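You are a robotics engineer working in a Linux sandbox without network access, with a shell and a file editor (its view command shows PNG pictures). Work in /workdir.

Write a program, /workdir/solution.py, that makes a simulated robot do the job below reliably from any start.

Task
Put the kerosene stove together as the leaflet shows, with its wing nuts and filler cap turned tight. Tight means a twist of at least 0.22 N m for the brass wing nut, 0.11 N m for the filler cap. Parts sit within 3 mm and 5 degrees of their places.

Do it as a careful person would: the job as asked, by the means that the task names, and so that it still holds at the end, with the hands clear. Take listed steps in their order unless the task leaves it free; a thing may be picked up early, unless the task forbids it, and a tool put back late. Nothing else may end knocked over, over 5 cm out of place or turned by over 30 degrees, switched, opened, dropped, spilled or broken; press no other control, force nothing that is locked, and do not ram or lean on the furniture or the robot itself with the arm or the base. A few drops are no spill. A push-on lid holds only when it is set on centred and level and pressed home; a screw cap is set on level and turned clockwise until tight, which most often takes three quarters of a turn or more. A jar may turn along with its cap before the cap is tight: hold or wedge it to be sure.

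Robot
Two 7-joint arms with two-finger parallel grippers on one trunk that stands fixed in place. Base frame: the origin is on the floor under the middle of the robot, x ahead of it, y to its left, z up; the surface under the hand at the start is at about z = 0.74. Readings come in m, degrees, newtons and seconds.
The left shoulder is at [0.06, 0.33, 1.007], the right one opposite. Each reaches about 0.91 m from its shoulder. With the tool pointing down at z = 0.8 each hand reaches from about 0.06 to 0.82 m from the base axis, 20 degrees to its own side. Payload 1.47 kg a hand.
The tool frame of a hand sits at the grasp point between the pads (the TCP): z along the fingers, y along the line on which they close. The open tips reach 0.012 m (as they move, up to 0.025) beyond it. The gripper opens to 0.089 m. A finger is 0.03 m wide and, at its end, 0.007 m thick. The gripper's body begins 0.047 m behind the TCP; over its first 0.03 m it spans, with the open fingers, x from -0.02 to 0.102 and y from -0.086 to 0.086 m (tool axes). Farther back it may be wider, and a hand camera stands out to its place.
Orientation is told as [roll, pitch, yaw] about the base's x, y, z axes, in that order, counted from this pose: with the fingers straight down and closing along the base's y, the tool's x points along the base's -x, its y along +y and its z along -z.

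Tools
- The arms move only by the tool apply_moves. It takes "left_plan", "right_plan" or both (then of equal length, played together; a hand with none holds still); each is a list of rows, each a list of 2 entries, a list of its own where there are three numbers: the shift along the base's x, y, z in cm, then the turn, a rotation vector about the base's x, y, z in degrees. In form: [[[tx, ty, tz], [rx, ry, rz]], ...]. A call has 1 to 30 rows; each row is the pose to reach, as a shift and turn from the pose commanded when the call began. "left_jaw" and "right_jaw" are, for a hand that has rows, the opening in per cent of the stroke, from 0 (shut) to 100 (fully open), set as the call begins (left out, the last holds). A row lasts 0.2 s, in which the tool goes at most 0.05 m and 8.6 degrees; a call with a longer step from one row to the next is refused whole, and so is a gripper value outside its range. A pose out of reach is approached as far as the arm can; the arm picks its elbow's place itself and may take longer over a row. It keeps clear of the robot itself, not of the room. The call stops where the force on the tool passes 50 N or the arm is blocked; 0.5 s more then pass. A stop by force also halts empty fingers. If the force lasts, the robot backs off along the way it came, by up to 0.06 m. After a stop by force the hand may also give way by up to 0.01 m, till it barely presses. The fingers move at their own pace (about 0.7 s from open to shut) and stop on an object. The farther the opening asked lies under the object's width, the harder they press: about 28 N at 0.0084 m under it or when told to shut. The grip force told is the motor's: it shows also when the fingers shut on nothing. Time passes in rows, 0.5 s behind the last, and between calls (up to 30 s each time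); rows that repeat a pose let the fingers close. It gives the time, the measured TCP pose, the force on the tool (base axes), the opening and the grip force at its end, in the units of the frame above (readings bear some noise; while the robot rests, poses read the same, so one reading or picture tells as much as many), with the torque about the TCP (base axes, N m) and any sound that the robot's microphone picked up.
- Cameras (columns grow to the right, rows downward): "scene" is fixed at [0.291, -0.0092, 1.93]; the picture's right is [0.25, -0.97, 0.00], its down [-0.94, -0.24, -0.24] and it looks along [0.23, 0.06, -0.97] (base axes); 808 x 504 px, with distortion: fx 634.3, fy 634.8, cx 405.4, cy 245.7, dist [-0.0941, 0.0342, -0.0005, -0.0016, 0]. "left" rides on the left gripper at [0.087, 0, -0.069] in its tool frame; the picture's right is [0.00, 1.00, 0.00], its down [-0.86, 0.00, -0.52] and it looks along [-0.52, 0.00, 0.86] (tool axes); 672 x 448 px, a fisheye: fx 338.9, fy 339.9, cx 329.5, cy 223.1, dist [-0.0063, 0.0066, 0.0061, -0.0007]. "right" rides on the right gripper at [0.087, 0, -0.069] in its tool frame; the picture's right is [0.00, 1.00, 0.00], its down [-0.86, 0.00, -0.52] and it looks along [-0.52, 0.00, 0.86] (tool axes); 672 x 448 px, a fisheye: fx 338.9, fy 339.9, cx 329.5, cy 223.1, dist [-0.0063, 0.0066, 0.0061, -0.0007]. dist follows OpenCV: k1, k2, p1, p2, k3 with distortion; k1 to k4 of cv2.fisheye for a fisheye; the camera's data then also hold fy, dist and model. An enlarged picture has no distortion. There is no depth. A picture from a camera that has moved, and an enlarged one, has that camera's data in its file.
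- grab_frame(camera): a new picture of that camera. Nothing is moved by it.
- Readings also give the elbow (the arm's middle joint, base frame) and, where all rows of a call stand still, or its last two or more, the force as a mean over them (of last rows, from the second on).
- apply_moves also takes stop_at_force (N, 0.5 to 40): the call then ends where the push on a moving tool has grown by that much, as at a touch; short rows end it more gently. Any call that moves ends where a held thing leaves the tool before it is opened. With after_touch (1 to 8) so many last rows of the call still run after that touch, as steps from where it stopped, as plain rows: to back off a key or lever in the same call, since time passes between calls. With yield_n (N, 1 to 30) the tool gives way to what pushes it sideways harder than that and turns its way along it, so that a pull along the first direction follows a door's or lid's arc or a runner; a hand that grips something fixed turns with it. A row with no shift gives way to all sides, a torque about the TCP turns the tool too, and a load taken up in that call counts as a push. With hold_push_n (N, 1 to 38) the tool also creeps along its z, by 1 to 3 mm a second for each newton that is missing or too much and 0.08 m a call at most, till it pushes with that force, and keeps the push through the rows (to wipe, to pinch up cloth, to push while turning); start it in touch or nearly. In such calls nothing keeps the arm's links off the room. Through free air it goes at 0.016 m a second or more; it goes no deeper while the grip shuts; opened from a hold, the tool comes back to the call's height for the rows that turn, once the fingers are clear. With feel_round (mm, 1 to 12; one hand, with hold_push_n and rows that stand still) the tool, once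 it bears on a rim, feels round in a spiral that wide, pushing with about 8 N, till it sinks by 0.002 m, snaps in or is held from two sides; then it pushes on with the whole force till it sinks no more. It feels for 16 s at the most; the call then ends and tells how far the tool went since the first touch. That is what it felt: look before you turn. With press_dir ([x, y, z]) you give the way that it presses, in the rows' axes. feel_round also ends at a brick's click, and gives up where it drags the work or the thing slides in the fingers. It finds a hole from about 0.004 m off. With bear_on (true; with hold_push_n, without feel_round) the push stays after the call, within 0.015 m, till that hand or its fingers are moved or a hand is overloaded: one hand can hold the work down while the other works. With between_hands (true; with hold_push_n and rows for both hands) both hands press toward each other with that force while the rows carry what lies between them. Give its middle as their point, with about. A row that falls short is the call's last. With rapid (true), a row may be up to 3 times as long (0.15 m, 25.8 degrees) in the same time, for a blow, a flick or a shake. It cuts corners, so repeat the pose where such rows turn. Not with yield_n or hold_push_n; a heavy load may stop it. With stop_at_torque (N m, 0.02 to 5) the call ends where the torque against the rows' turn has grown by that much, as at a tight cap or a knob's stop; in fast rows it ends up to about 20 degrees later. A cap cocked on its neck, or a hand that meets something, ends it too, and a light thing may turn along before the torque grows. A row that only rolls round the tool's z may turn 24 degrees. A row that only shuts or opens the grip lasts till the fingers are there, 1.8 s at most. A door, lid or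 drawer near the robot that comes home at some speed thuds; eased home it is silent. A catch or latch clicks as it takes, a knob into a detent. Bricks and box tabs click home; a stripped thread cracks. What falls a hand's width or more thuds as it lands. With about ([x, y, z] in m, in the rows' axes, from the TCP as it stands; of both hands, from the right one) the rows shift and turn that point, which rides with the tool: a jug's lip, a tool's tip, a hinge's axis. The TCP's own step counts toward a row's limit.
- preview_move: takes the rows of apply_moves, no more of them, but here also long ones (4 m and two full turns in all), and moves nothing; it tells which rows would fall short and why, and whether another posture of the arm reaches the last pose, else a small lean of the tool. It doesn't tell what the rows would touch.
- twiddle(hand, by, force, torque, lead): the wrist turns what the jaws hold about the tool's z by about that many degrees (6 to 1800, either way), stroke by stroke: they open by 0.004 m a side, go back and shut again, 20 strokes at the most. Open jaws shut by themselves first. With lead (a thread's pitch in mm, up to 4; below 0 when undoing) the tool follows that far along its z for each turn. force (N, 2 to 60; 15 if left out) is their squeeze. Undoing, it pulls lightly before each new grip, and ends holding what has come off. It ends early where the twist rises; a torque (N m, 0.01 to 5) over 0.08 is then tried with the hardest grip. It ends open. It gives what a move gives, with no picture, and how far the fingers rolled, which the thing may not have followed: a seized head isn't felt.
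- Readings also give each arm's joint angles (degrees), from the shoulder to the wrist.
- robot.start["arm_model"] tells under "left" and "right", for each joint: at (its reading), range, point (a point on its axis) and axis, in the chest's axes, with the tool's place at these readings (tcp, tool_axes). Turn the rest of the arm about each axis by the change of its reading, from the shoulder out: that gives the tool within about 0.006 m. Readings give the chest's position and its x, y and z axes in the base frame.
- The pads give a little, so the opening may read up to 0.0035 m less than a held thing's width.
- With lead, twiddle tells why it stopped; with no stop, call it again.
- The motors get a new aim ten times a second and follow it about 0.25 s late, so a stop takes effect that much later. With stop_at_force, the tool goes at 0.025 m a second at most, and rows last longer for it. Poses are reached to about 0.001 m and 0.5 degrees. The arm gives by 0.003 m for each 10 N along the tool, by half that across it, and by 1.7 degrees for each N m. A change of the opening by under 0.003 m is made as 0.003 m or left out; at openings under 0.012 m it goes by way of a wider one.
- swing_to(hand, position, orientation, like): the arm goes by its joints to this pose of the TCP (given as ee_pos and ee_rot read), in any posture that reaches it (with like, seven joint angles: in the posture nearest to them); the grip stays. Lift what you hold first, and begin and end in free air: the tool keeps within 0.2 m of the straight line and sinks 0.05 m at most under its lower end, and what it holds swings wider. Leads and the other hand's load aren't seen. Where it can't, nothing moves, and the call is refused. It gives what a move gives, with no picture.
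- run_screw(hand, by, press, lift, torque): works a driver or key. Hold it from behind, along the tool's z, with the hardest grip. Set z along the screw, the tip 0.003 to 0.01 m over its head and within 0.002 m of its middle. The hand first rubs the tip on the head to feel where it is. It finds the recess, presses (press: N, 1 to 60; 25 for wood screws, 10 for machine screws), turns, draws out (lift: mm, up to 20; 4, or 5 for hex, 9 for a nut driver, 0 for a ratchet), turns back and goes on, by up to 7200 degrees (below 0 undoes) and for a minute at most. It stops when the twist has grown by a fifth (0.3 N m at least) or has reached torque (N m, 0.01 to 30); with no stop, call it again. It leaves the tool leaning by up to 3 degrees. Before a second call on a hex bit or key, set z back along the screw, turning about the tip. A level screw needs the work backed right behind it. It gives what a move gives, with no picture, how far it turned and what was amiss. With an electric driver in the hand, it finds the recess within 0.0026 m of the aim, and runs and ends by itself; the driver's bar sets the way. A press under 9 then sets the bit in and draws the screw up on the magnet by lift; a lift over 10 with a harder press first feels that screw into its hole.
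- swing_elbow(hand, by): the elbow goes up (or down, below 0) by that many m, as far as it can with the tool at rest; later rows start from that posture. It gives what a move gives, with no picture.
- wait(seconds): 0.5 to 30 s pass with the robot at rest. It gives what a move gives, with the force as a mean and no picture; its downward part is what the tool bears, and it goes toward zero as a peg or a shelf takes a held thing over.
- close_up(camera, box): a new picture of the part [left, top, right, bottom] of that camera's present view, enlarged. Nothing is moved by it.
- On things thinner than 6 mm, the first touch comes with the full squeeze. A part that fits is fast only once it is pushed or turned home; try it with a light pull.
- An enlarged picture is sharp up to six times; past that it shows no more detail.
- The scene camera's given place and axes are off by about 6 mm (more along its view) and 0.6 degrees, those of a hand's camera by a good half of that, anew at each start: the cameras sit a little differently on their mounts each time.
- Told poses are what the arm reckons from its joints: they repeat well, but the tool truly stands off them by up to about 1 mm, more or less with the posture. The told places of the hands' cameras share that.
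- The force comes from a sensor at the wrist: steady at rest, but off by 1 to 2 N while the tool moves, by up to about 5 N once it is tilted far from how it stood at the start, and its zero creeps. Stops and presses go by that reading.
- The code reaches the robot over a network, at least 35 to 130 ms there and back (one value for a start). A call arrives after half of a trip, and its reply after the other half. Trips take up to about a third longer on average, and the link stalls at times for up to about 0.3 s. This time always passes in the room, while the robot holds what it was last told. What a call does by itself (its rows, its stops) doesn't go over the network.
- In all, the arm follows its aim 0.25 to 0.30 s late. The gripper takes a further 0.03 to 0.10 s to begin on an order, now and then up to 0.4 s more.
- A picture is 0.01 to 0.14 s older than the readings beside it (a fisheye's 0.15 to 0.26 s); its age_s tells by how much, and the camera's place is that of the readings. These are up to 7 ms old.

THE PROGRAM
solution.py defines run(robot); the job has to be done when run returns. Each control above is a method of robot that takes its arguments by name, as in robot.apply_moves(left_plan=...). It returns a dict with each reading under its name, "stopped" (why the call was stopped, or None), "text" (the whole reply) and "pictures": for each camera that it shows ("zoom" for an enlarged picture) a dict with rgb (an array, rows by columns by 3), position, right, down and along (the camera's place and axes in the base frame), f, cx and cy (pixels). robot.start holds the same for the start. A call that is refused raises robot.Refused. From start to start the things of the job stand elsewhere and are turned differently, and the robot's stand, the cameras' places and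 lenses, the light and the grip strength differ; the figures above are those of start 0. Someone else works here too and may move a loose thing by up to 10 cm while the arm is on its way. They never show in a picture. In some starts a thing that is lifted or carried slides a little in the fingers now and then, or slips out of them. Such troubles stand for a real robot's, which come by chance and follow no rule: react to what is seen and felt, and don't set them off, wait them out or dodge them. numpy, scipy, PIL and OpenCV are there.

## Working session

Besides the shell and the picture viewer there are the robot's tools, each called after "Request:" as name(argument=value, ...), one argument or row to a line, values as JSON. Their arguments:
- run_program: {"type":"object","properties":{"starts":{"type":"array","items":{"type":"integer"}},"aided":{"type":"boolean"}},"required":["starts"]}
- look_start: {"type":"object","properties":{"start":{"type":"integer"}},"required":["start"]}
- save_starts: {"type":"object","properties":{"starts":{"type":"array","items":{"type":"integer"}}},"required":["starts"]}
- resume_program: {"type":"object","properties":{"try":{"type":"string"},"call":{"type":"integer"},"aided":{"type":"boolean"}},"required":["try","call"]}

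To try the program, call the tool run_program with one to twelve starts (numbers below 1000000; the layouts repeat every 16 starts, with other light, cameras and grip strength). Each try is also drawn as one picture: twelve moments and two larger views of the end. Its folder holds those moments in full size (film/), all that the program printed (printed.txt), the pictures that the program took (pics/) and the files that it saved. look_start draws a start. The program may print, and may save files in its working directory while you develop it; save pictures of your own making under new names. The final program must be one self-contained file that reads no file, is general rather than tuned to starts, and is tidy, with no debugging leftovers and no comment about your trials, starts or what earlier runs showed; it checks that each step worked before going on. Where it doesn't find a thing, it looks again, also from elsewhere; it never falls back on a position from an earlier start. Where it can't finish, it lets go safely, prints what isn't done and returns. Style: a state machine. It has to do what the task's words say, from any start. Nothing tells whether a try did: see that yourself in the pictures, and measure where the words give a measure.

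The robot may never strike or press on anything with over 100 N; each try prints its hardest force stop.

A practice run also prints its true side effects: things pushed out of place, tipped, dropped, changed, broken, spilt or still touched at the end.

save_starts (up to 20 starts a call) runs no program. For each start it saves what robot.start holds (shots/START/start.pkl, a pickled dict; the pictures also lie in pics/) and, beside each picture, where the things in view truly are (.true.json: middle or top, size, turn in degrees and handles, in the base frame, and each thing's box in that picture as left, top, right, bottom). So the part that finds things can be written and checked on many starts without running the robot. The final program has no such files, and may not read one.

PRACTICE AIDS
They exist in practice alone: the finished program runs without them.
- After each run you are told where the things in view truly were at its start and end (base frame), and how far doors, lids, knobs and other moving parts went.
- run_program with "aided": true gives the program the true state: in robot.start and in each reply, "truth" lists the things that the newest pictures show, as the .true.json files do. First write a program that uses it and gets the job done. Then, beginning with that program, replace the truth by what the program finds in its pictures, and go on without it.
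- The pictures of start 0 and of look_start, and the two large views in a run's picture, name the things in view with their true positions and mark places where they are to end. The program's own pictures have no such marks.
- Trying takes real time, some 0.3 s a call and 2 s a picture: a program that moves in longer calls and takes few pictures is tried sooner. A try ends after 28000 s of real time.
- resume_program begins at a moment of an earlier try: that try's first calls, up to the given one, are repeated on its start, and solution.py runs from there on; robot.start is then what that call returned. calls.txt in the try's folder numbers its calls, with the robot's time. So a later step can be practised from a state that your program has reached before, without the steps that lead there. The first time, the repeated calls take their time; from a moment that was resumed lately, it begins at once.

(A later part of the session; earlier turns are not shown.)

Request:
run_program(
  starts=[185,186,187,188,189,190,191,192,193,194,195,196],
)

```text
start 185: the program ran to its end; ended at 1573 s after 787 calls; force stops 0; side effects: none; picture: runs/071_start185/film.png
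truly, at the start (base frame, m): stove tank middle [0.575, 0.2, 0.845], turned -90.0 degrees; stove wick middle [0.406, 0.577, 0.778], turned -86.0 degrees; stove wick middle [0.408, 0.545, 0.778], turned -86.0 degrees; stove wick middle [0.41, 0.513, 0.778], turned -86.0 degrees; stove wick middle [0.412, 0.481, 0.778], turned -86.0 degrees; stove wick middle [0.414, 0.449, 0.778], turned -86.0 degrees; stove wick middle [0.416, 0.417, 0.778], turned -86.0 degrees; fuel dipstick middle [0.477, 0.528, 0.746], turned 81.0 degrees; narrow flame sleeve middle [0.517, -0.271, 0.774], turned 130.0 degrees; flame spreader middle [0.645, -0.268, 0.754], turned 37.0 degrees; wide flame sleeve middle [0.398, -0.212, 0.779], turned 161.0 degrees; stove chimney middle [0.457, -0.006, 0.782], turned -85.0 degrees; stove top plate middle [0.68, 0.489, 0.746], turned -25.0 degrees; pan ring middle [0.65, -0.073, 0.76], turned -80.0 degrees; brass wing nut middle [0.419, 0.255, 0.749], turned 142.0 degrees; brass wing nut middle [0.498, -0.202, 0.749], turned 154.0 degrees
truly, at the end (base frame, m): stove tank middle [0.575, 0.2, 0.845], turned -90.0 degrees; stove wick middle [0.575, 0.166, 0.83], turned -89.0 degrees; stove wick middle [0.604, 0.183, 0.83], turned 149.0 degrees; stove wick middle [0.545, 0.183, 0.83], turned -15.0 degrees; fuel dipstick middle [0.621, 0.118, 0.825], turned 135.0 degrees; narrow flame sleeve middle [0.575, 0.201, 0.872], turned 70.0 degrees; flame spreader middle [0.575, 0.2, 0.912], turned 22.0 degrees; wide flame sleeve middle [0.575, 0.201, 0.877], turned 177.0 degrees; stove chimney middle [0.574, 0.2, 0.88], turned 155.0 degrees; stove top plate middle [0.575, 0.2, 0.936], turned 30.0 degrees; pan ring middle [0.572, 0.192, 0.946], turned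 -109.0 degrees; brass wing nut middle [0.671, 0.2, 0.942], turned -34.0 degrees; brass wing nut middle [0.526, 0.117, 0.942], turned -152.0 degrees; brass wing nut middle [0.527, 0.284, 0.942], turned -91.0 degrees; filler cap middle [0.482, 0.201, 0.811], turned 132.0 degrees; wick block middle [0.412, 0.487, 0.755], turned -86.0 degrees
Done: wick.
Done: wick.
Done: wick.
Done: wick.
Done: wick.
Done: wick.
Done: dipstick.
Done: cap.
Done: narrow sleeve.
Done: spreader.
Done: wide sleeve.
Done: chimney.
Done: plate.
Done: nut.
Done: nut.
Setback: the nut didn't come up with the hand.
Done: nut.
Done: pan ring.
The stove is put together.

start 186: the program ran to its end; ended at 1400 s after 696 calls; force stops 0; side effects: none; picture: runs/071_start186/film.png
truly, at the start (base frame, m): stove tank middle [0.564, 0.116, 0.845], turned -97.0 degrees; stove wick middle [0.362, 0.513, 0.778], turned -85.0 degrees; stove wick middle [0.364, 0.481, 0.778], turned -85.0 degrees; stove wick middle [0.367, 0.449, 0.778], turned -85.0 degrees; stove wick middle [0.369, 0.417, 0.778], turned -85.0 degrees; stove wick middle [0.372, 0.385, 0.778], turned -85.0 degrees; stove wick middle [0.374, 0.353, 0.778], turned -85.0 degrees; fuel dipstick middle [0.318, -0.029, 0.746], turned -74.0 degrees; narrow flame sleeve middle [0.593, -0.286, 0.774], turned 74.0 degrees; flame spreader middle [0.447, -0.374, 0.754], turned 18.0 degrees; wide flame sleeve middle [0.386, -0.229, 0.779], turned 103.0 degrees; stove chimney middle [0.408, -0.094, 0.782], turned -178.0 degrees; stove top plate middle [0.595, 0.439, 0.746], turned 95.0 degrees; pan ring middle [0.601, -0.128, 0.76], turned -85.0 degrees; brass wing nut middle [0.36, 0.247, 0.749], turned -164.0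 degrees; brass wing nut middle [0.356, 0.197, 0.749], turned -23.0 degrees
truly, at the end (base frame, m): stove tank middle [0.564, 0.116, 0.845], turned -97.0 degrees; stove wick middle [0.56, 0.082, 0.83], turned 53.0 degrees; stove wick middle [0.591, 0.096, 0.83], turned 140.0 degrees; stove wick middle [0.533, 0.103, 0.83], turned 145.0 degrees; fuel dipstick middle [0.601, 0.029, 0.825], turned 141.0 degrees; narrow flame sleeve middle [0.564, 0.116, 0.872], turned -158.0 degrees; flame spreader middle [0.565, 0.116, 0.912], turned -49.0 degrees; wide flame sleeve middle [0.565, 0.116, 0.877], turned -26.0 degrees; stove chimney middle [0.564, 0.116, 0.88], turned -125.0 degrees; stove top plate middle [0.564, 0.118, 0.936], turned 23.0 degrees; pan ring middle [0.56, 0.109, 0.946], turned -116.0 degrees; brass wing nut middle [0.659, 0.105, 0.942], turned -85.0 degrees; brass wing nut middle [0.526, 0.205, 0.942], turned 8.0 degrees; brass wing nut middle [0.506, 0.04, 0.942], turned 25.0 degrees; filler cap middle [0.471, 0.127, 0.811], turned 96.0 degrees; wick block middle [0.369, 0.423, 0.755], turned -85.0 degrees
Done: wick.
Done: wick.
Done: wick.
Done: wick.
Done: wick.
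Done: wick.
Done: dipstick.
Done: cap.
Done: narrow sleeve.
Done: spreader.
Done: wide sleeve.
Done: chimney.
Done: plate.
Done: nut.
Done: nut.
Done: nut.
Done: pan ring.
The stove is put together.

start 187: the program ran to its end; ended at 567 s after 254 calls; force stops 0; side effects: none; picture: runs/071_start187/film.png
truly, at the start (base frame, m): stove tank middle [0.714, 0.162, 0.845], turned -89.0 degrees; stove wick middle [0.561, 0.54, 0.778], turned -94.0 degrees; stove wick middle [0.559, 0.508, 0.778], turned -94.0 degrees; stove wick middle [0.557, 0.476, 0.778], turned -94.0 degrees; stove wick middle [0.554, 0.444, 0.778], turned -94.0 degrees; stove wick middle [0.552, 0.413, 0.778], turned -94.0 degrees; stove wick middle [0.55, 0.381, 0.778], turned -94.0 degrees; fuel dipstick middle [0.513, 0.387, 0.746], turned -9.0 degrees; narrow flame sleeve middle [0.635, -0.354, 0.774], turned -13.0 degrees; flame spreader middle [0.773, -0.327, 0.754], turned -127.0 degrees; wide flame sleeve middle [0.589, -0.206, 0.779], turned -80.0 degrees; stove chimney middle [0.619, -0.06, 0.782], turned -93.0 degrees; stove top plate middle [0.755, 0.42, 0.746], turned -90.0 degrees; pan ring middle [0.814, -0.156, 0.76], turned -93.0 degrees; brass wing nut middle [0.682, 0.583, 0.749], turned -80.0 degrees; brass wing nut middle [0.559, 0.249, 0.749], turned 36.0 degrees
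truly, at the end (base frame, m): stove tank middle [0.609, 0.171, 0.845], turned -90.0 degrees; stove wick middle [0.609, 0.137, 0.83], turned -83.0 degrees; stove wick middle [0.638, 0.154, 0.83], turned 179.0 degrees; stove wick middle [0.667, 0.288, 0.744], turned 71.0 degrees; stove wick middle [0.638, 0.188, 0.83], turned -150.0 degrees; stove wick middle [0.609, 0.205, 0.83], turned -92.0 degrees; stove wick middle [0.579, 0.188, 0.83], turned 149.0 degrees; fuel dipstick middle [0.513, 0.387, 0.746], turned -9.0 degrees; narrow flame sleeve middle [0.635, -0.354, 0.774], turned -13.0 degrees; flame spreader middle [0.773, -0.327, 0.754], turned -127.0 degrees; wide flame sleeve middle [0.589, -0.206, 0.779], turned -80.0 degrees; stove chimney middle [0.619, -0.06, 0.782], turned -93.0 degrees; stove top plate middle [0.755, 0.42, 0.746], turned -90.0 degrees; pan ring middle [0.814, -0.156, 0.76], turned -93.0 degrees; brass wing nut middle [0.682, 0.583, 0.749], turned -80.0 degrees; brass wing nut middle [0.678, -0.204, 0.749], turned 150.0 degrees
Done: wick.
Done: wick.
Setback: the left hand was stopped on its way (stopped in row 9 (left hand): the held thing left the tool; the commanded pose is now the measured one).
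Done: wick.
Done: wick.
Done: wick.
Setback: no hand can bring the wick to its place.
Setback: no hand can bring the wick to its place.
Setback: no hand can bring the wick to its place.
Setback: no hand can bring the wick to its place.
Setback: no hand can bring the wick to its place.
Setback: no hand can bring the wick to its place.
Setback: no hand can bring the wick to its place.
Setback: no hand can bring the wick to its place.
Not done: wick, dipstick, cap, narrow sleeve, spreader, wide sleeve, chimney, plate, nut, nut, nut, pan ring.

start 188: the program ran to its end; ended at 1489 s after 716 calls; force stops 0; side effects: none; picture: runs/071_start188/film.png
truly, at the start (base frame, m): stove tank middle [0.544, 0.228, 0.845], turned -83.0 degrees; stove wick middle [0.373, 0.568, 0.778], turned -89.0 degrees; stove wick middle [0.373, 0.536, 0.778], turned -89.0 degrees; stove wick middle [0.374, 0.504, 0.778], turned -89.0 degrees; stove wick middle [0.374, 0.472, 0.778], turned -89.0 degrees; stove wick middle [0.374, 0.44, 0.778], turned -89.0 degrees; stove wick middle [0.375, 0.408, 0.778], turned -89.0 degrees; fuel dipstick middle [0.37, 0.65, 0.746], turned 61.0 degrees; narrow flame sleeve middle [0.487, -0.241, 0.774], turned -174.0 degrees; flame spreader middle [0.673, -0.234, 0.754], turned 25.0 degrees; wide flame sleeve middle [0.392, -0.136, 0.779], turned -112.0 degrees; stove chimney middle [0.386, 0.014, 0.782], turned -97.0 degrees; stove top plate middle [0.581, 0.501, 0.746], turned 93.0 degrees; pan ring middle [0.6, -0.036, 0.76], turned 102.0 degrees; brass wing nut middle [0.387, 0.212, 0.749], turned -109.0 degrees; brass wing nut middle [0.429, 0.556, 0.749], turned -87.0 degrees
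truly, at the end (base frame, m): stove tank middle [0.544, 0.228, 0.845], turned -83.0 degrees; stove wick middle [0.575, 0.215, 0.83], turned 142.0 degrees; stove wick middle [0.571, 0.249, 0.83], turned -143.0 degrees; stove wick middle [0.54, 0.262, 0.83], turned 128.0 degrees; stove wick middle [0.513, 0.241, 0.83], turned 158.0 degrees; fuel dipstick middle [0.601, 0.152, 0.825], turned 171.0 degrees; narrow flame sleeve middle [0.545, 0.228, 0.872], turned 118.0 degrees; flame spreader middle [0.545, 0.228, 0.912], turned 167.0 degrees; wide flame sleeve middle [0.543, 0.228, 0.877], turned -28.0 degrees; stove chimney middle [0.544, 0.228, 0.88], turned 76.0 degrees; stove top plate middle [0.546, 0.228, 0.936], turned -83.0 degrees; pan ring middle [0.545, 0.219, 0.946], turned -101.0 degrees; brass wing nut middle [0.64, 0.24, 0.942], turned -24.0 degrees; brass wing nut middle [0.486, 0.305, 0.942], turned -70.0 degrees; brass wing nut middle [0.507, 0.14, 0.942], turned -140.0 degrees; filler cap middle [0.452, 0.216, 0.811], turned -101.0 degrees
Done: wick.
Done: wick.
Done: wick.
Done: wick.
Done: wick.
Done: wick.
Done: dipstick.
Done: cap.
Done: narrow sleeve.
Done: spreader.
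Done: wide sleeve.
Done: chimney.
Done: plate.
Done: nut.
Done: nut.
Done: nut.
Done: pan ring.
The stove is put together.

start 189: the program ran to its end; ended at 1792 s after 815 calls; force stops 0; side effects: none; picture: runs/071_start189/film.png
truly, at the start (base frame, m): stove tank middle [0.575, 0.05, 0.845], turned -90.0 degrees; stove wick middle [0.442, 0.409, 0.778], turned -95.0 degrees; stove wick middle [0.439, 0.377, 0.778], turned -95.0 degrees; stove wick middle [0.437, 0.345, 0.778], turned -95.0 degrees; stove wick middle [0.434, 0.313, 0.778], turned -95.0 degrees; stove wick middle [0.431, 0.282, 0.778], turned -95.0 degrees; stove wick middle [0.428, 0.25, 0.778], turned -95.0 degrees; fuel dipstick middle [0.375, 0.341, 0.746], turned -1.0 degrees; narrow flame sleeve middle [0.61, -0.355, 0.774], turned -68.0 degrees; flame spreader middle [0.635, -0.485, 0.754], turned 152.0 degrees; wide flame sleeve middle [0.429, -0.325, 0.779], turned -57.0 degrees; stove chimney middle [0.454, -0.149, 0.782], turned -95.0 degrees; stove top plate middle [0.626, 0.346, 0.746], turned -98.0 degrees; pan ring middle [0.665, -0.178, 0.76], turned -88.0 degrees; brass wing nut middle [0.427, 0.153, 0.749], turned 93.0 degrees; brass wing nut middle [0.426, 0.11, 0.749], turned 170.0 degrees
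truly, at the end (base frame, m): stove tank middle [0.563, 0.05, 0.845], turned -91.0 degrees; stove wick middle [0.562, 0.016, 0.83], turned -91.0 degrees; stove wick middle [0.592, 0.032, 0.83], turned 150.0 degrees; stove wick middle [0.592, 0.066, 0.83], turned -167.0 degrees; stove wick middle [0.564, 0.084, 0.83], turned -120.0 degrees; fuel dipstick middle [0.608, -0.033, 0.825], turned -152.0 degrees; narrow flame sleeve middle [0.563, 0.051, 0.872], turned 1.0 degrees; flame spreader middle [0.563, 0.05, 0.912], turned -30.0 degrees; wide flame sleeve middle [0.562, 0.051, 0.877], turned -103.0 degrees; stove chimney middle [0.563, 0.05, 0.88], turned -81.0 degrees; stove top plate middle [0.561, 0.051, 0.936], turned -91.0 degrees; pan ring middle [0.56, 0.044, 0.946], turned -109.0 degrees; brass wing nut middle [0.659, 0.048, 0.942], turned -22.0 degrees; brass wing nut middle [0.513, -0.032, 0.942], turned 34.0 degrees; brass wing nut middle [0.517, 0.134, 0.942], turned 102.0 degrees; filler cap middle [0.47, 0.052, 0.811], turned 164.0 degrees
Setback: the nut didn't come up with the hand.
Done: wick.
Done: wick.
Done: wick.
Done: wick.
Done: wick.
Done: wick.
Done: dipstick.
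Done: cap.
Done: narrow sleeve.
Done: spreader.
Done: wide sleeve.
Done: chimney.
Done: plate.
Done: nut.
Setback: the left hand was stopped on its way (stopped in row 9 (left hand): the held thing left the tool; the commanded pose is now the measured one).
Done: nut.
Done: nut.
Done: pan ring.
The stove is put together.

start 190: the program ran to its end; ended at 2571 s after 1105 calls; force stops 0; side effects: none; picture: runs/071_start190/film.png
truly, at the start (base frame, m): stove tank middle [0.653, 0.205, 0.845], turned -92.0 degrees; stove wick middle [0.411, 0.544, 0.778], turned -93.0 degrees; stove wick middle [0.41, 0.512, 0.778], turned -93.0 degrees; stove wick middle [0.408, 0.48, 0.778], turned -93.0 degrees; stove wick middle [0.406, 0.448, 0.778], turned -93.0 degrees; stove wick middle [0.405, 0.416, 0.778], turned -93.0 degrees; stove wick middle [0.403, 0.384, 0.778], turned -93.0 degrees; fuel dipstick middle [0.387, 0.653, 0.746], turned -76.0 degrees; narrow flame sleeve middle [0.557, -0.304, 0.774], turned -111.0 degrees; flame spreader middle [0.669, -0.262, 0.754], turned 165.0 degrees; wide flame sleeve middle [0.48, -0.134, 0.779], turned 87.0 degrees; stove chimney middle [0.434, 0.031, 0.782], turned -94.0 degrees; stove top plate middle [0.606, 0.599, 0.746], turned 174.0 degrees; pan ring middle [0.651, -0.027, 0.76], turned -93.0 degrees; brass wing nut middle [0.697, 0.364, 0.749], turned 173.0 degrees; brass wing nut middle [0.451, 0.18, 0.749], turned 140.0 degrees
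truly, at the end (base frame, m): 
Done: wick.
Done: wick.
Setback: the left hand was stopped on its way (stopped in row 12 (left hand): the held thing left the tool; the commanded pose is now the measured one).
Done: wick.
Done: wick.
Done: wick.
Setback: the wick isn't where it was.
Done: wick.
Done: dipstick.
Setback: the fingers didn't close on the cap as they should.
The cap stands elsewhere now.
Done: cap.
Done: narrow sleeve.
Done: spreader.
Done: wide sleeve.
Done: chimney.
Setback: the left hand was stopped while lining up.
Done: plate.
Done: nut.
Done: nut.
Looking again for the nut.
Looking again for the nut.
Looking again for the nut.
Setback: no hand can bring the nut to its place.
Setback: no hand can bring the nut to its place.
Setback: no hand can bring the nut to its place.
Setback: no hand can bring the nut to its place.
Setback: no hand can bring the nut to its place.
Not done: nut, pan ring.

start 191: the program ran to its end; ended at 1449 s after 733 calls; force stops 0; side effects: none; picture: runs/071_start191/film.png
truly, at the start (base frame, m): stove tank middle [0.555, 0.1, 0.845], turned -94.0 degrees; stove wick middle [0.375, 0.454, 0.778], turned -90.0 degrees; stove wick middle [0.375, 0.422, 0.778], turned -90.0 degrees; stove wick middle [0.375, 0.39, 0.778], turned -90.0 degrees; stove wick middle [0.375, 0.358, 0.778], turned -90.0 degrees; stove wick middle [0.375, 0.326, 0.778], turned -90.0 degrees; stove wick middle [0.374, 0.294, 0.778], turned -90.0 degrees; fuel dipstick middle [0.318, 0.053, 0.746], turned -107.0 degrees; narrow flame sleeve middle [0.542, -0.413, 0.774], turned 172.0 degrees; flame spreader middle [0.427, -0.222, 0.754], turned 98.0 degrees; wide flame sleeve middle [0.42, -0.347, 0.779], turned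 -128.0 degrees; stove chimney middle [0.403, -0.1, 0.782], turned -90.0 degrees; stove top plate middle [0.579, 0.407, 0.746], turned -68.0 degrees; pan ring middle [0.594, -0.148, 0.76], turned -92.0 degrees; brass wing nut middle [0.36, 0.183, 0.749], turned -176.0 degrees; brass wing nut middle [0.312, 0.343, 0.749], turned 98.0 degrees
truly, at the end (base frame, m): stove tank middle [0.554, 0.1, 0.845], turned -94.0 degrees; stove wick middle [0.552, 0.066, 0.83], turned 69.0 degrees; stove wick middle [0.585, 0.115, 0.83], turned 29.0 degrees; stove wick middle [0.557, 0.134, 0.83], turned -88.0 degrees; stove wick middle [0.526, 0.119, 0.83], turned 147.0 degrees; stove wick middle [0.524, 0.086, 0.83], turned 148.0 degrees; fuel dipstick middle [0.595, 0.015, 0.825], turned 176.0 degrees; narrow flame sleeve middle [0.555, 0.1, 0.872], turned 124.0 degrees; flame spreader middle [0.556, 0.1, 0.912], turned 138.0 degrees; wide flame sleeve middle [0.555, 0.1, 0.877], turned -177.0 degrees; stove chimney middle [0.555, 0.1, 0.88], turned -109.0 degrees; stove top plate middle [0.555, 0.099, 0.936], turned 26.0 degrees; pan ring middle [0.562, 0.094, 0.946], turned -40.0 degrees; brass wing nut middle [0.513, 0.187, 0.942], turned -81.0 degrees; brass wing nut middle [0.5, 0.021, 0.942], turned 29.0 degrees; brass wing nut middle [0.65, 0.093, 0.942], turned -173.0 degrees
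Done: wick.
Done: wick.
Done: wick.
Done: wick.
Done: wick.
Done: wick.
Done: dipstick.
Done: cap.
Done: narrow sleeve.
Done: spreader.
Done: wide sleeve.
Done: chimney.
Done: plate.
Done: nut.
Done: nut.
Done: nut.
Done: pan ring.
The stove is put together.

start 192: the program ran to its end; ended at 1589 s after 757 calls; force stops 0; side effects: none; picture: runs/071_start192/film.png
truly, at the start (base frame, m): stove tank middle [0.564, 0.18, 0.845], turned -74.0 degrees; stove wick middle [0.374, 0.5, 0.778], turned -93.0 degrees; stove wick middle [0.372, 0.468, 0.778], turned -93.0 degrees; stove wick middle [0.371, 0.436, 0.778], turned -93.0 degrees; stove wick middle [0.369, 0.404, 0.778], turned -93.0 degrees; stove wick middle [0.368, 0.372, 0.778], turned -93.0 degrees; stove wick middle [0.366, 0.34, 0.778], turned -93.0 degrees; fuel dipstick middle [0.347, 0.596, 0.746], turned -128.0 degrees; narrow flame sleeve middle [0.434, -0.197, 0.774], turned -118.0 degrees; flame spreader middle [0.531, -0.257, 0.754], turned 176.0 degrees; wide flame sleeve middle [0.505, -0.381, 0.779], turned 106.0 degrees; stove chimney middle [0.384, -0.048, 0.782], turned -88.0 degrees; stove top plate middle [0.565, 0.492, 0.746], turned 102.0 degrees; pan ring middle [0.605, -0.1, 0.76], turned -84.0 degrees; brass wing nut middle [0.392, 0.222, 0.749], turned -74.0 degrees; brass wing nut middle [0.366, 0.089, 0.749], turned -141.0 degrees
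truly, at the end (base frame, m): stove tank middle [0.564, 0.18, 0.845], turned -74.0 degrees; stove wick middle [0.573, 0.148, 0.83], turned 136.0 degrees; stove wick middle [0.555, 0.213, 0.83], turned 124.0 degrees; stove wick middle [0.531, 0.189, 0.83], turned -45.0 degrees; stove wick middle [0.54, 0.156, 0.83], turned 152.0 degrees; fuel dipstick middle [0.632, 0.115, 0.825], turned -179.0 degrees; narrow flame sleeve middle [0.564, 0.18, 0.872], turned 168.0 degrees; flame spreader middle [0.564, 0.18, 0.912], turned -59.0 degrees; wide flame sleeve middle [0.564, 0.18, 0.877], turned -72.0 degrees; stove chimney middle [0.564, 0.181, 0.88], turned 4.0 degrees; stove top plate middle [0.563, 0.18, 0.936], turned 166.0 degrees; pan ring middle [0.555, 0.178, 0.946], turned -163.0 degrees; brass wing nut middle [0.656, 0.207, 0.942], turned -179.0 degrees; brass wing nut middle [0.541, 0.087, 0.942], turned 50.0 degrees; brass wing nut middle [0.495, 0.247, 0.942], turned 103.0 degrees; filler cap middle [0.475, 0.155, 0.811], turned -87.0 degrees
Done: wick.
Done: wick.
Done: wick.
Done: wick.
Done: wick.
Done: wick.
Done: dipstick.
Done: cap.
Done: narrow sleeve.
Done: spreader.
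Done: wide sleeve.
Setback: the fingers didn't close on the chimney as they should.
The chimney stands elsewhere now.
Done: chimney.
Setback: the plate wouldn't slide (stopped in row 24 (left hand): the held thing left the tool; the commanded pose is now the measured one).
Setback: the plate isn't where it was.
Done: plate.
Done: nut.
Done: nut.
Done: nut.
Done: pan ring.
The stove is put together.

start 193: the program ran to its end; ended at 1948 s after 928 calls; force stops 0; side effects: none; picture: runs/071_start193/film.png
truly, at the start (base frame, m): stove tank middle [0.411, 0.009, 0.845], turned -88.0 degrees; stove wick middle [0.299, 0.357, 0.778], turned -89.0 degrees; stove wick middle [0.299, 0.325, 0.778], turned -89.0 degrees; stove wick middle [0.299, 0.293, 0.778], turned -89.0 degrees; stove wick middle [0.3, 0.261, 0.778], turned -89.0 degrees; stove wick middle [0.3, 0.229, 0.778], turned -89.0 degrees; stove wick middle [0.3, 0.197, 0.778], turned -89.0 degrees; fuel dipstick middle [0.233, 0.414, 0.746], turned -82.0 degrees; narrow flame sleeve middle [0.406, -0.406, 0.774], turned 67.0 degrees; flame spreader middle [0.501, -0.43, 0.754], turned 51.0 degrees; wide flame sleeve middle [0.284, -0.437, 0.779], turned -92.0 degrees; stove chimney middle [0.301, -0.273, 0.782], turned -112.0 degrees; stove top plate middle [0.553, 0.31, 0.746], turned -166.0 degrees; pan ring middle [0.518, -0.229, 0.76], turned -84.0 degrees; brass wing nut middle [0.301, 0.428, 0.749], turned -2.0 degrees; brass wing nut middle [0.243, 0.109, 0.749], turned -87.0 degrees
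truly, at the end (base frame, m): stove tank middle [0.411, 0.009, 0.845], turned -89.0 degrees; stove wick middle [0.412, -0.025, 0.83], turned -103.0 degrees; stove wick middle [0.41, 0.043, 0.83], turned -88.0 degrees; stove wick middle [0.381, 0.025, 0.83], turned 120.0 degrees; stove wick middle [0.382, -0.009, 0.83], turned -138.0 degrees; fuel dipstick middle [0.46, -0.072, 0.825], turned -118.0 degrees; narrow flame sleeve middle [0.411, 0.009, 0.872], turned -122.0 degrees; flame spreader middle [0.411, 0.009, 0.912], turned 67.0 degrees; wide flame sleeve middle [0.411, 0.008, 0.877], turned -106.0 degrees; stove chimney middle [0.411, 0.008, 0.88], turned -65.0 degrees; stove top plate middle [0.41, 0.009, 0.936], turned 152.0 degrees; pan ring middle [0.406, 0.001, 0.946], turned -107.0 degrees; brass wing nut middle [0.361, 0.091, 0.942], turned -75.0 degrees; brass wing nut middle [0.507, 0.011, 0.942], turned 165.0 degrees; brass wing nut middle [0.365, -0.076, 0.942], turned -137.0 degrees; filler cap middle [0.318, 0.006, 0.811], turned 100.0 degrees
Done: wick.
Done: wick.
Done: wick.
Done: wick.
Setback: the wick didn't come up with the hand.
Done: wick.
Done: wick.
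Done: dipstick.
Done: cap.
Setback: the right hand was stopped on its way (stopped in row 12 (right hand): the held thing left the tool; the commanded pose is now the measured one).
Setback: the narrow sleeve didn't come up with the hand.
Setback: the narrow sleeve didn't come up with the hand.
The narrow sleeve stands elsewhere now.
The narrow sleeve stands elsewhere now.
Done: narrow sleeve.
Done: spreader.
Done: wide sleeve.
Done: chimney.
Done: plate.
Done: nut.
Done: nut.
Done: nut.
Done: pan ring.
The stove is put together.

start 194: the program ran to its end; ended at 1452 s after 643 calls; force stops 0; side effects: none; picture: runs/071_start194/film.png
truly, at the start (base frame, m): stove tank middle [0.638, 0.077, 0.845], turned 178.0 degrees; stove wick middle [0.441, 0.343, 0.778], turned -89.0 degrees; stove wick middle [0.441, 0.311, 0.778], turned -89.0 degrees; stove wick middle [0.442, 0.279, 0.778], turned -89.0 degrees; stove wick middle [0.443, 0.247, 0.778], turned -89.0 degrees; stove wick middle [0.443, 0.215, 0.778], turned -89.0 degrees; stove wick middle [0.444, 0.183, 0.778], turned -89.0 degrees; fuel dipstick middle [0.36, 0.344, 0.745], turned 79.0 degrees; narrow flame sleeve middle [0.561, -0.472, 0.774], turned 175.0 degrees; flame spreader middle [0.66, -0.419, 0.754], turned 173.0 degrees; wide flame sleeve middle [0.469, -0.335, 0.779], turned 19.0 degrees; stove chimney middle [0.42, -0.188, 0.782], turned 166.0 degrees; stove top plate middle [0.71, 0.405, 0.746], turned -116.0 degrees; pan ring middle [0.651, -0.25, 0.76], turned 6.0 degrees; brass wing nut middle [0.409, 0.017, 0.749], turned 39.0 degrees; brass wing nut middle [0.483, 0.007, 0.749], turned -67.0 degrees
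truly, at the end (base frame, m): stove tank middle [0.619, 0.107, 0.845], turned -173.0 degrees; fuel dipstick middle [0.544, 0.051, 0.825], turned 141.0 degrees; narrow flame sleeve middle [0.619, 0.107, 0.872], turned -41.0 degrees; flame spreader middle [0.619, 0.108, 0.912], turned -49.0 degrees; wide flame sleeve middle [0.619, 0.107, 0.877], turned 11.0 degrees; stove chimney middle [0.621, 0.107, 0.88], turned 171.0 degrees; stove top plate middle [0.618, 0.107, 0.936], turned -173.0 degrees; pan ring middle [0.651, -0.25, 0.76], turned 6.0 degrees; brass wing nut middle [0.472, 0.068, 0.749], turned 91.0 degrees; brass wing nut middle [0.63, 0.012, 0.942], turned -101.0 degrees; brass wing nut middle [0.697, 0.164, 0.942], turned -161.0 degrees; filler cap middle [0.609, 0.199, 0.811], turned -36.0 degrees
Done: wick.
Done: wick.
Done: wick.
Done: wick.
Done: wick.
Done: wick.
Done: dipstick.
Done: cap.
Done: narrow sleeve.
Done: spreader.
Done: wide sleeve.
Done: chimney.
Done: plate.
Done: nut.
Done: nut.
Setback: the left hand was stopped on its way (stopped in row 13 (left hand): the held thing left the tool; the commanded pose is now the measured one).
Setback: no hand can bring the nut to its place.
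Setback: no hand can bring the nut to its place.
Setback: no hand can bring the nut to its place.
Setback: no hand can bring the nut to its place.
Setback: no hand can bring the nut to its place.
Setback: no hand can bring the nut to its place.
Setback: no hand can bring the nut to its place.
Not done: nut, pan ring.

start 195: the program ran to its end; ended at 1885 s after 858 calls; force stops 0; side effects: stove outer on the floor; picture: runs/071_start195/film.png
truly, at the start (base frame, m): stove tank middle [0.725, 0.15, 0.845], turned -90.0 degrees; stove wick middle [0.571, 0.518, 0.778], turned -80.0 degrees; stove wick middle [0.577, 0.487, 0.778], turned -80.0 degrees; stove wick middle [0.582, 0.455, 0.778], turned -80.0 degrees; stove wick middle [0.588, 0.424, 0.778], turned -80.0 degrees; stove wick middle [0.594, 0.393, 0.778], turned -80.0 degrees; stove wick middle [0.6, 0.361, 0.778], turned -80.0 degrees; fuel dipstick middle [0.707, 0.34, 0.746], turned -172.0 degrees; narrow flame sleeve middle [0.627, -0.341, 0.774], turned 107.0 degrees; flame spreader middle [0.779, -0.343, 0.754], turned 126.0 degrees; wide flame sleeve middle [0.614, -0.222, 0.779], turned 15.0 degrees; stove chimney middle [0.607, -0.066, 0.782], turned -82.0 degrees; stove top plate middle [0.787, 0.519, 0.746], turned -178.0 degrees; pan ring middle [0.814, -0.116, 0.76], turned -94.0 degrees; brass wing nut middle [0.84, 0.329, 0.749], turned -114.0 degrees; brass wing nut middle [0.558, 0.276, 0.749], turned -144.0 degrees
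truly, at the end (base frame, m): stove tank middle [0.602, 0.158, 0.845], turned -89.0 degrees; stove wick middle [0.602, 0.124, 0.83], turned -92.0 degrees; stove wick middle [0.631, 0.141, 0.83], turned 151.0 degrees; stove wick middle [0.63, 0.175, 0.83], turned -149.0 degrees; stove wick middle [0.601, 0.191, 0.83], turned -81.0 degrees; stove wick middle [0.572, 0.174, 0.83], turned 151.0 degrees; stove wick middle [0.572, 0.14, 0.83], turned -149.0 degrees; fuel dipstick middle [0.65, 0.077, 0.825], turned 166.0 degrees; narrow flame sleeve middle [0.602, 0.158, 0.872], turned -117.0 degrees; flame spreader middle [0.602, 0.158, 0.912], turned 142.0 degrees; wide flame sleeve middle [0.786, -0.642, 0.045], turned -115.0 degrees; stove chimney middle [0.607, -0.066, 0.782], turned -82.0 degrees; stove top plate middle [0.787, 0.519, 0.746], turned -178.0 degrees; pan ring middle [0.814, -0.116, 0.76], turned -94.0 degrees; brass wing nut middle [0.84, 0.329, 0.749], turned -114.0 degrees; brass wing nut middle [0.8, -0.265, 0.749], turned 180.0 degrees
Done: wick.
Done: wick.
Done: wick.
Done: wick.
Done: wick.
Done: wick.
Done: dipstick.
Done: cap.
Done: narrow sleeve.
Done: spreader.
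Setback: the wide sleeve didn't come up with the hand.
Looking again for the wide sleeve.
Looking again for the wide sleeve.
Looking again for the wide sleeve.
Looking again for the wide sleeve.
Looking again for the wide sleeve.
Looking again for the wide sleeve.
Looking again for the wide sleeve.
Not done: wide sleeve, chimney, plate, nut, nut, nut, pan ring.

start 196: the program ran to its end; ended at 1533 s after 739 calls; force stops 0; side effects: none; picture: runs/071_start196/film.png
truly, at the start (base frame, m): stove tank middle [0.498, 0.05, 0.845], turned -94.0 degrees; stove wick middle [0.341, 0.406, 0.778], turned -88.0 degrees; stove wick middle [0.342, 0.374, 0.778], turned -88.0 degrees; stove wick middle [0.343, 0.342, 0.778], turned -88.0 degrees; stove wick middle [0.344, 0.31, 0.778], turned -88.0 degrees; stove wick middle [0.345, 0.278, 0.778], turned -88.0 degrees; stove wick middle [0.346, 0.246, 0.778], turned -88.0 degrees; fuel dipstick middle [0.312, 0.467, 0.746], turned 71.0 degrees; narrow flame sleeve middle [0.463, -0.431, 0.774], turned 41.0 degrees; flame spreader middle [0.551, -0.403, 0.754], turned 112.0 degrees; wide flame sleeve middle [0.342, -0.399, 0.779], turned 42.0 degrees; stove chimney middle [0.335, -0.161, 0.782], turned -95.0 degrees; stove top plate middle [0.583, 0.352, 0.746], turned -77.0 degrees; pan ring middle [0.552, -0.216, 0.76], turned -95.0 degrees; brass wing nut middle [0.409, 0.457, 0.749], turned -62.0 degrees; brass wing nut middle [0.33, 0.099, 0.749], turned 156.0 degrees
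truly, at the end (base frame, m): stove tank middle [0.498, 0.05, 0.845], turned -94.0 degrees; stove wick middle [0.5, 0.084, 0.83], turned -94.0 degrees; stove wick middle [0.47, 0.069, 0.83], turned 98.0 degrees; stove wick middle [0.467, 0.035, 0.83], turned 177.0 degrees; fuel dipstick middle [0.54, -0.035, 0.825], turned 177.0 degrees; narrow flame sleeve middle [0.498, 0.049, 0.872], turned 52.0 degrees; flame spreader middle [0.499, 0.049, 0.912], turned 66.0 degrees; wide flame sleeve middle [0.498, 0.05, 0.877], turned -169.0 degrees; stove chimney middle [0.498, 0.05, 0.88], turned -52.0 degrees; stove top plate middle [0.499, 0.049, 0.936], turned 146.0 degrees; pan ring middle [0.497, 0.059, 0.946], turned 104.0 degrees; brass wing nut middle [0.456, 0.136, 0.942], turned 100.0 degrees; brass wing nut middle [0.594, 0.044, 0.942], turned 162.0 degrees; brass wing nut middle [0.445, -0.03, 0.942], turned -141.0 degrees; filler cap middle [0.405, 0.056, 0.811], turned -167.0 degrees; wick block middle [0.341, 0.316, 0.755], turned -88.0 degrees
Done: wick.
Done: wick.
Done: wick.
Done: wick.
Done: wick.
Done: wick.
Done: dipstick.
Done: cap.
Done: narrow sleeve.
Done: spreader.
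Done: wide sleeve.
Done: chimney.
Done: plate.
Done: nut.
Done: nut.
Done: nut.
Done: pan ring.
The stove is put together.
```

```bash
cd /workdir && python3 - <<'E'
import cv2,numpy as np
ims=[]
for s in (187,190,194,195):
    im=cv2.imread(f'runs/071_start{s}/film.png'); ims.append(im[600:1000,:640])
cv2.imwrite('v/f071.png',np.vstack([np.hstack(ims[:2]),np.hstack(ims[2:])]))
E
sed -n 1,43p src/f_planner.py; sed -n 130,187p src/f_planner.py; sed -n 200,225p src/f_planner.py; sed -n 250,340p src/f_planner.py
```

```text
# ---------------------------------------------------------------------------------------------- planning

POST_REACH = 0.66
LONGEST_DRAW = 0.06
STEEPEST = 62


def drawn(start, goal):
    """The poses of a thing that is drawn along the table.

    A plate that is to be propped goes with its edge raised, and ends just over its prop.
    """
    knots = [goal] if lean(goal) < 4 else [propped(pose, bearing(goal[2]), slant - lean(pose))
                                           for pose, slant in ((start, 11), (goal, 11), (goal, lean(goal) + 0.6))]
    return np.vstack([straight(*leg, 5 * MM, 1.5) for leg in itertools.pairwise([start, *knots])])


def movable(things):
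    return all(lie_of(thing).grips for thing in things)


@dataclass
class Errand:
    """A part's way to its seat or to another place on the table."""
    thing: Thing
    arm: Arm
    grip: Grip
    goal: np.ndarray
    seat: Seat
    effort: float


class Planner:
    """Chooses what to move next, with which hand and by which grip."""

    def __init__(self, bench):
        self.bench, self.arms = bench, bench.arms
        self.failures = []
        self.blocked = {arm: [] for arm in self.arms}
        self.rack_home = None

    def next_errand(self, seat):
        """The errand that fills the seat, or one that has to come before it."""
        parts = sorted(self.bench.loose(seat.kind), key=lambda part: part.standing)
        first = seat.kind == "plate" and (self.clear_under_plate(seat) or self.prop(parts[0], seat))
        if first:
            return first
        errands = filter(None, (self.onward(part, seat) for part in parts))
        errand = next(errands, None) if seat.kind == "wick" else min(errands, key=lambda e: e.effort, default=None)
        for part in parts:
            errand = errand or (self.errand(part) and self.relay(part, seat)) or self.uncover(part)
        if not errand:
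            raise Trouble(f"no hand can bring the {seat.kind} to its place")
        return errand

    def spots(self, thing, kept_free=()):
        """Free places for the thing on the table, the best first: with room round them, and off the tank."""
        outlines = [footprint(other) for other in self.bench.others(thing, *self.bench.holders)]
        radius, here, rated = length(thing.at(laid_down(thing)).skin[:, :2]).max(), thing.spot[:3, 3], []
        for spot in itertools.product(span(0.2, 0.8, 0.0125), span(-0.55, 0.65, 0.0125), [TABLE]):
            overhang = radius + outside(self.bench.outline, spot)
            if overhang < 0.4 * radius and length(spot - here) > 0.015:
                room = min([outside(outline, spot) for outline in outlines]
                           + [outside(outline, spot) - 0.025 for outline in kept_free]) - radius
                farthest = max(length(arm.shoulder[:2] - spot[:2]) for arm in self.arms)
                if room > 8 * MM:
                    room = min(room, length(spot - self.bench.tank.position) - 0.17 - radius, 0.06)
                    rated.append((0.15 * farthest + 2 * max(0, overhang) - room, spot))
        chosen = []
        for _, spot in sorted(rated):
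            if all(length(other - spot) > 0.045 for other in chosen):
                chosen.append(np.array(spot))
        return chosen[:24]

    def relay(self, thing, seat=None, kept_free=(), helps=bool):
        """An errand that puts the thing where it helps, and is easy to pick up and to take to the seat; or None."""
        obstacles = self.bench.others(thing)
        for spot in self.spots(thing, kept_free):
            goals = frame(spot, yaw=np.arange(0, 360, 30)) @ laid_down(thing)
            if not helps(thing.at(goals[0])) or not self.errand(thing, goals):
                continue
            moved = [thing.at(goal) for goal in (goals[:1] if thing.standing and not thing.shape.period else goals)]
            later = [self.onward(there, seat, obstacles) if seat else self.errand(there, obstacles=obstacles)
                     for there in moved]
            efforts = np.resize([errand.effort if errand else np.inf for errand in later], len(goals))
            for tolerance in (0.5, 2, 5):
                usable = goals[efforts < efforts.min() + tolerance]
                errand = len(usable) and self.errand(thing, usable)
                if errand:
                    return errand
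        return None

    def clear_away(self, blockers, outline):
        """An errand toward having the blockers out of the outline, or None."""
        if not movable(blockers):
            return None
        first = next(filter(self.errand, blockers), None)
        return self.relay(first, kept_free=[outline]) if first else self.uncover(blockers[0])

        if farthest(0) < POST_REACH + (12 if self.bench.contents(tank) else 4) * MM:
            return None
        outlines = {thing: footprint(thing) for thing in self.bench.others(tank, *self.bench.holders)}
        base, options = footprint(tank), []
        for shift in np.array(list(itertools.product(span(-0.2, 0.04, 0.01), span(-0.16, 0.16, 0.01)))):
            if 0 < POST_REACH - farthest(shift) < 0.03 and outside(self.bench.outline, middle + shift) < -0.035:
                lead = int(np.argmax(stubs @ shift))
                swing = (unit(stubs[lead]) - unit(shift)) * min(0.4 * length(shift), 0.06)
                end = hull(np.vstack([base + shift, base + shift + swing]))
                swept = hull(np.vstack([base, end]))
                blockers = [thing for thing, outline in outlines.items()
                            if gap(swept, outline) < 6 * MM or gap(end, outline) < min(0.03, gap(base, outline))]
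                cost = length(shift) + length(swing) + sum(0.02 + 3 * thing.shape.reach for thing in blockers)
                options.append((cost, shift, lead, swept, blockers))
        for _, shift, lead, swept, blockers in sorted(options, key=lambda option: option[0])[:12]:
            if not blockers:
                goal = shifted(tank.pose, *shift / math.ceil(length(shift) / LONGEST_DRAW))
                grips = [replace(grip, cost=grip.cost + 3 - 3 * abs(dot((tank.pose @ grip.pose)[:2, 1], unit(shift))))
                         for grip in handle_grips(list(HANDLES)[lead])]
                errand = self.errand(tank, goal[None], obstacles=self.bench.others(tank), grips=grips)
            else:
                errand = self.clear_away(blockers, swept)
            if errand:
                return errand
        return None

        failed = sum(errand.thing is plate for errand in self.failures) % 5 >= 3
        if not lie_of(plate).on_table or failed and self.onward(plate, seat):
            return None
        options = []
        for rack, heading in itertools.product(self.bench.all("rack"), range(0, 360, 6)):
            beyond = np.r_[polar(0.22, heading), 0] * (1, 0.6, 0)
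            rest = np.clip(beyond, *rack.shape.bounds)
            spot, far = carry(rack.pose, rest + np.outer((0.099, 0.19), unit(beyond - rest)))
            edge = bearing(spot - far) - bearing(plate.pose[:3, 0])
            goal = propped(shifted(plate.pose, *(spot - plate.position)[:2]), edge, 7.7)
            if outside(self.bench.outline, far) < 0:
                options.append((self.in_the_way(plate, goal), length(spot - plate.position), edge, goal))
        for blockers, _, edge, goal in sorted(options, key=lambda option: (len(option[0]), option[1])):
            if movable(blockers) and self.onward(plate.at(goal), seat, self.bench.others(plate, *blockers)):
                errand = (self.clear_away(blockers, footprint(plate, plate.at(goal))) if blockers
                          else self.errand(plate, goal[None], grips=[grip.turned(edge) for grip in RIM_GRIPS]))
                if errand:
                    return errand
        return None

    def uncover(self, part):
        """An errand that moves one of the neighbours away which keep the hands from a part, or None."""
        outline, now = footprint(part), self.errand(part)
        neighbours = sorted(self.bench.others(part, self.bench.tank, *self.bench.holders),
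                            key=lambda thing: gap(footprint(thing), outline))[:3]

        def easier(*obstacles):
            then = self.errand(part, obstacles=list(obstacles))
            return then and (not now or then.effort < now.effort - 1)

        for blockers in (*itertools.permutations(neighbours, 1), *itertools.permutations(neighbours, 2)):
            rest = self.bench.others(part, *blockers, *sum(map(self.bench.contents, blockers), []))
            first, helps = blockers[0], functools.partial(easier, *rest)
            if helps() and not helps(first):
                errand = self.nudge(first, part, helps) if first.kind == "rack" else self.relay(first, helps=helps)
                if errand:
                    return errand
        return None

    def nudge(self, rack, part, helps):
        """An errand that slides the rack a little from its own place, so that the part beside it can be picked up."""
        if self.rack_home is None:
            self.rack_home = rack.pose
        options = []
        for x, y, yaw in itertools.product((0, -20, 20, -35, 35), (0, -12, 12, -24, 24, -36, 36), (0, -10, 10)):
            moved = rack.at(self.rack_home @ frame((x * MM, y * MM, 0), yaw=yaw))
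            on_table = outside(self.bench.outline, moved.position) < -8 * MM
            room = min(gap(footprint(moved), footprint(part)), 0.04)
            if math.hypot(x, y) < 41 and on_table and room > gap(footprint(rack), footprint(part)) + 5 * MM:
                options.append((0.3 * MM * (math.hypot(x, y) + abs(yaw)) - room, moved))
        for _, moved in sorted(options, key=lambda option: option[0]):
            if not self.in_the_way(rack, moved.pose) and helps(moved):
                errand = self.errand(rack, moved.pose[None], grips=RACK_GRIPS)
                if errand:
                    return errand
        return None

    def set_down(self, arm):
        """An errand that puts what the hand holds on a free place of the table, or None."""
        thing, grip, obstacles = arm.load.thing, arm.load.grip, self.bench.others(arm.load.thing)
        for spot in self.spots(thing):
            goals = frame(spot, yaw=np.array(ANY_TURN)) @ laid_down(thing)
            efforts = self.effort(arm, goals @ inverse(arm.load.pose), grip.release, grip.lift, obstacles)
            if efforts.min() < np.inf:
                return Errand(thing, arm, grip, goals[np.argmin(efforts)], ON_THE_TABLE, efforts.min())
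        return None

    def turning_room(self, thing, point, thread):
        """The hand that can turn farthest with its TCP at the point, with the highest and the lowest free yaw."""
        arcs = []
        for arm in self.arms:
            yaws = bearing(point - arm.shoulder) + 180 + np.arange(-145, 146, 5)
            efforts = self.effort(arm, tool_pose(point, yaw=yaws), thread.wide * MM, 0.02, self.bench.others(thing))
            for free, run in itertools.groupby(zip(yaws, efforts), lambda entry: entry[1] < 4):
                run = np.array(list(run))
                if free:
                    arcs.append((min(np.ptp(run[:, 0]), 250) - 10 * run[:, 1].mean(), arm, run[-1, 0], run[0, 0]))
        _, arm, high, low = max(arcs, key=lambda arc: arc[0], default=(0, None, 0, 0))
        if high - low < (195 if thread.winged else 30):
            raise Trouble(f"no hand has room to turn the {thing.kind}")
        excess = max(0, high - low - 220) / 2
        return arm, high - excess, low + excess
```

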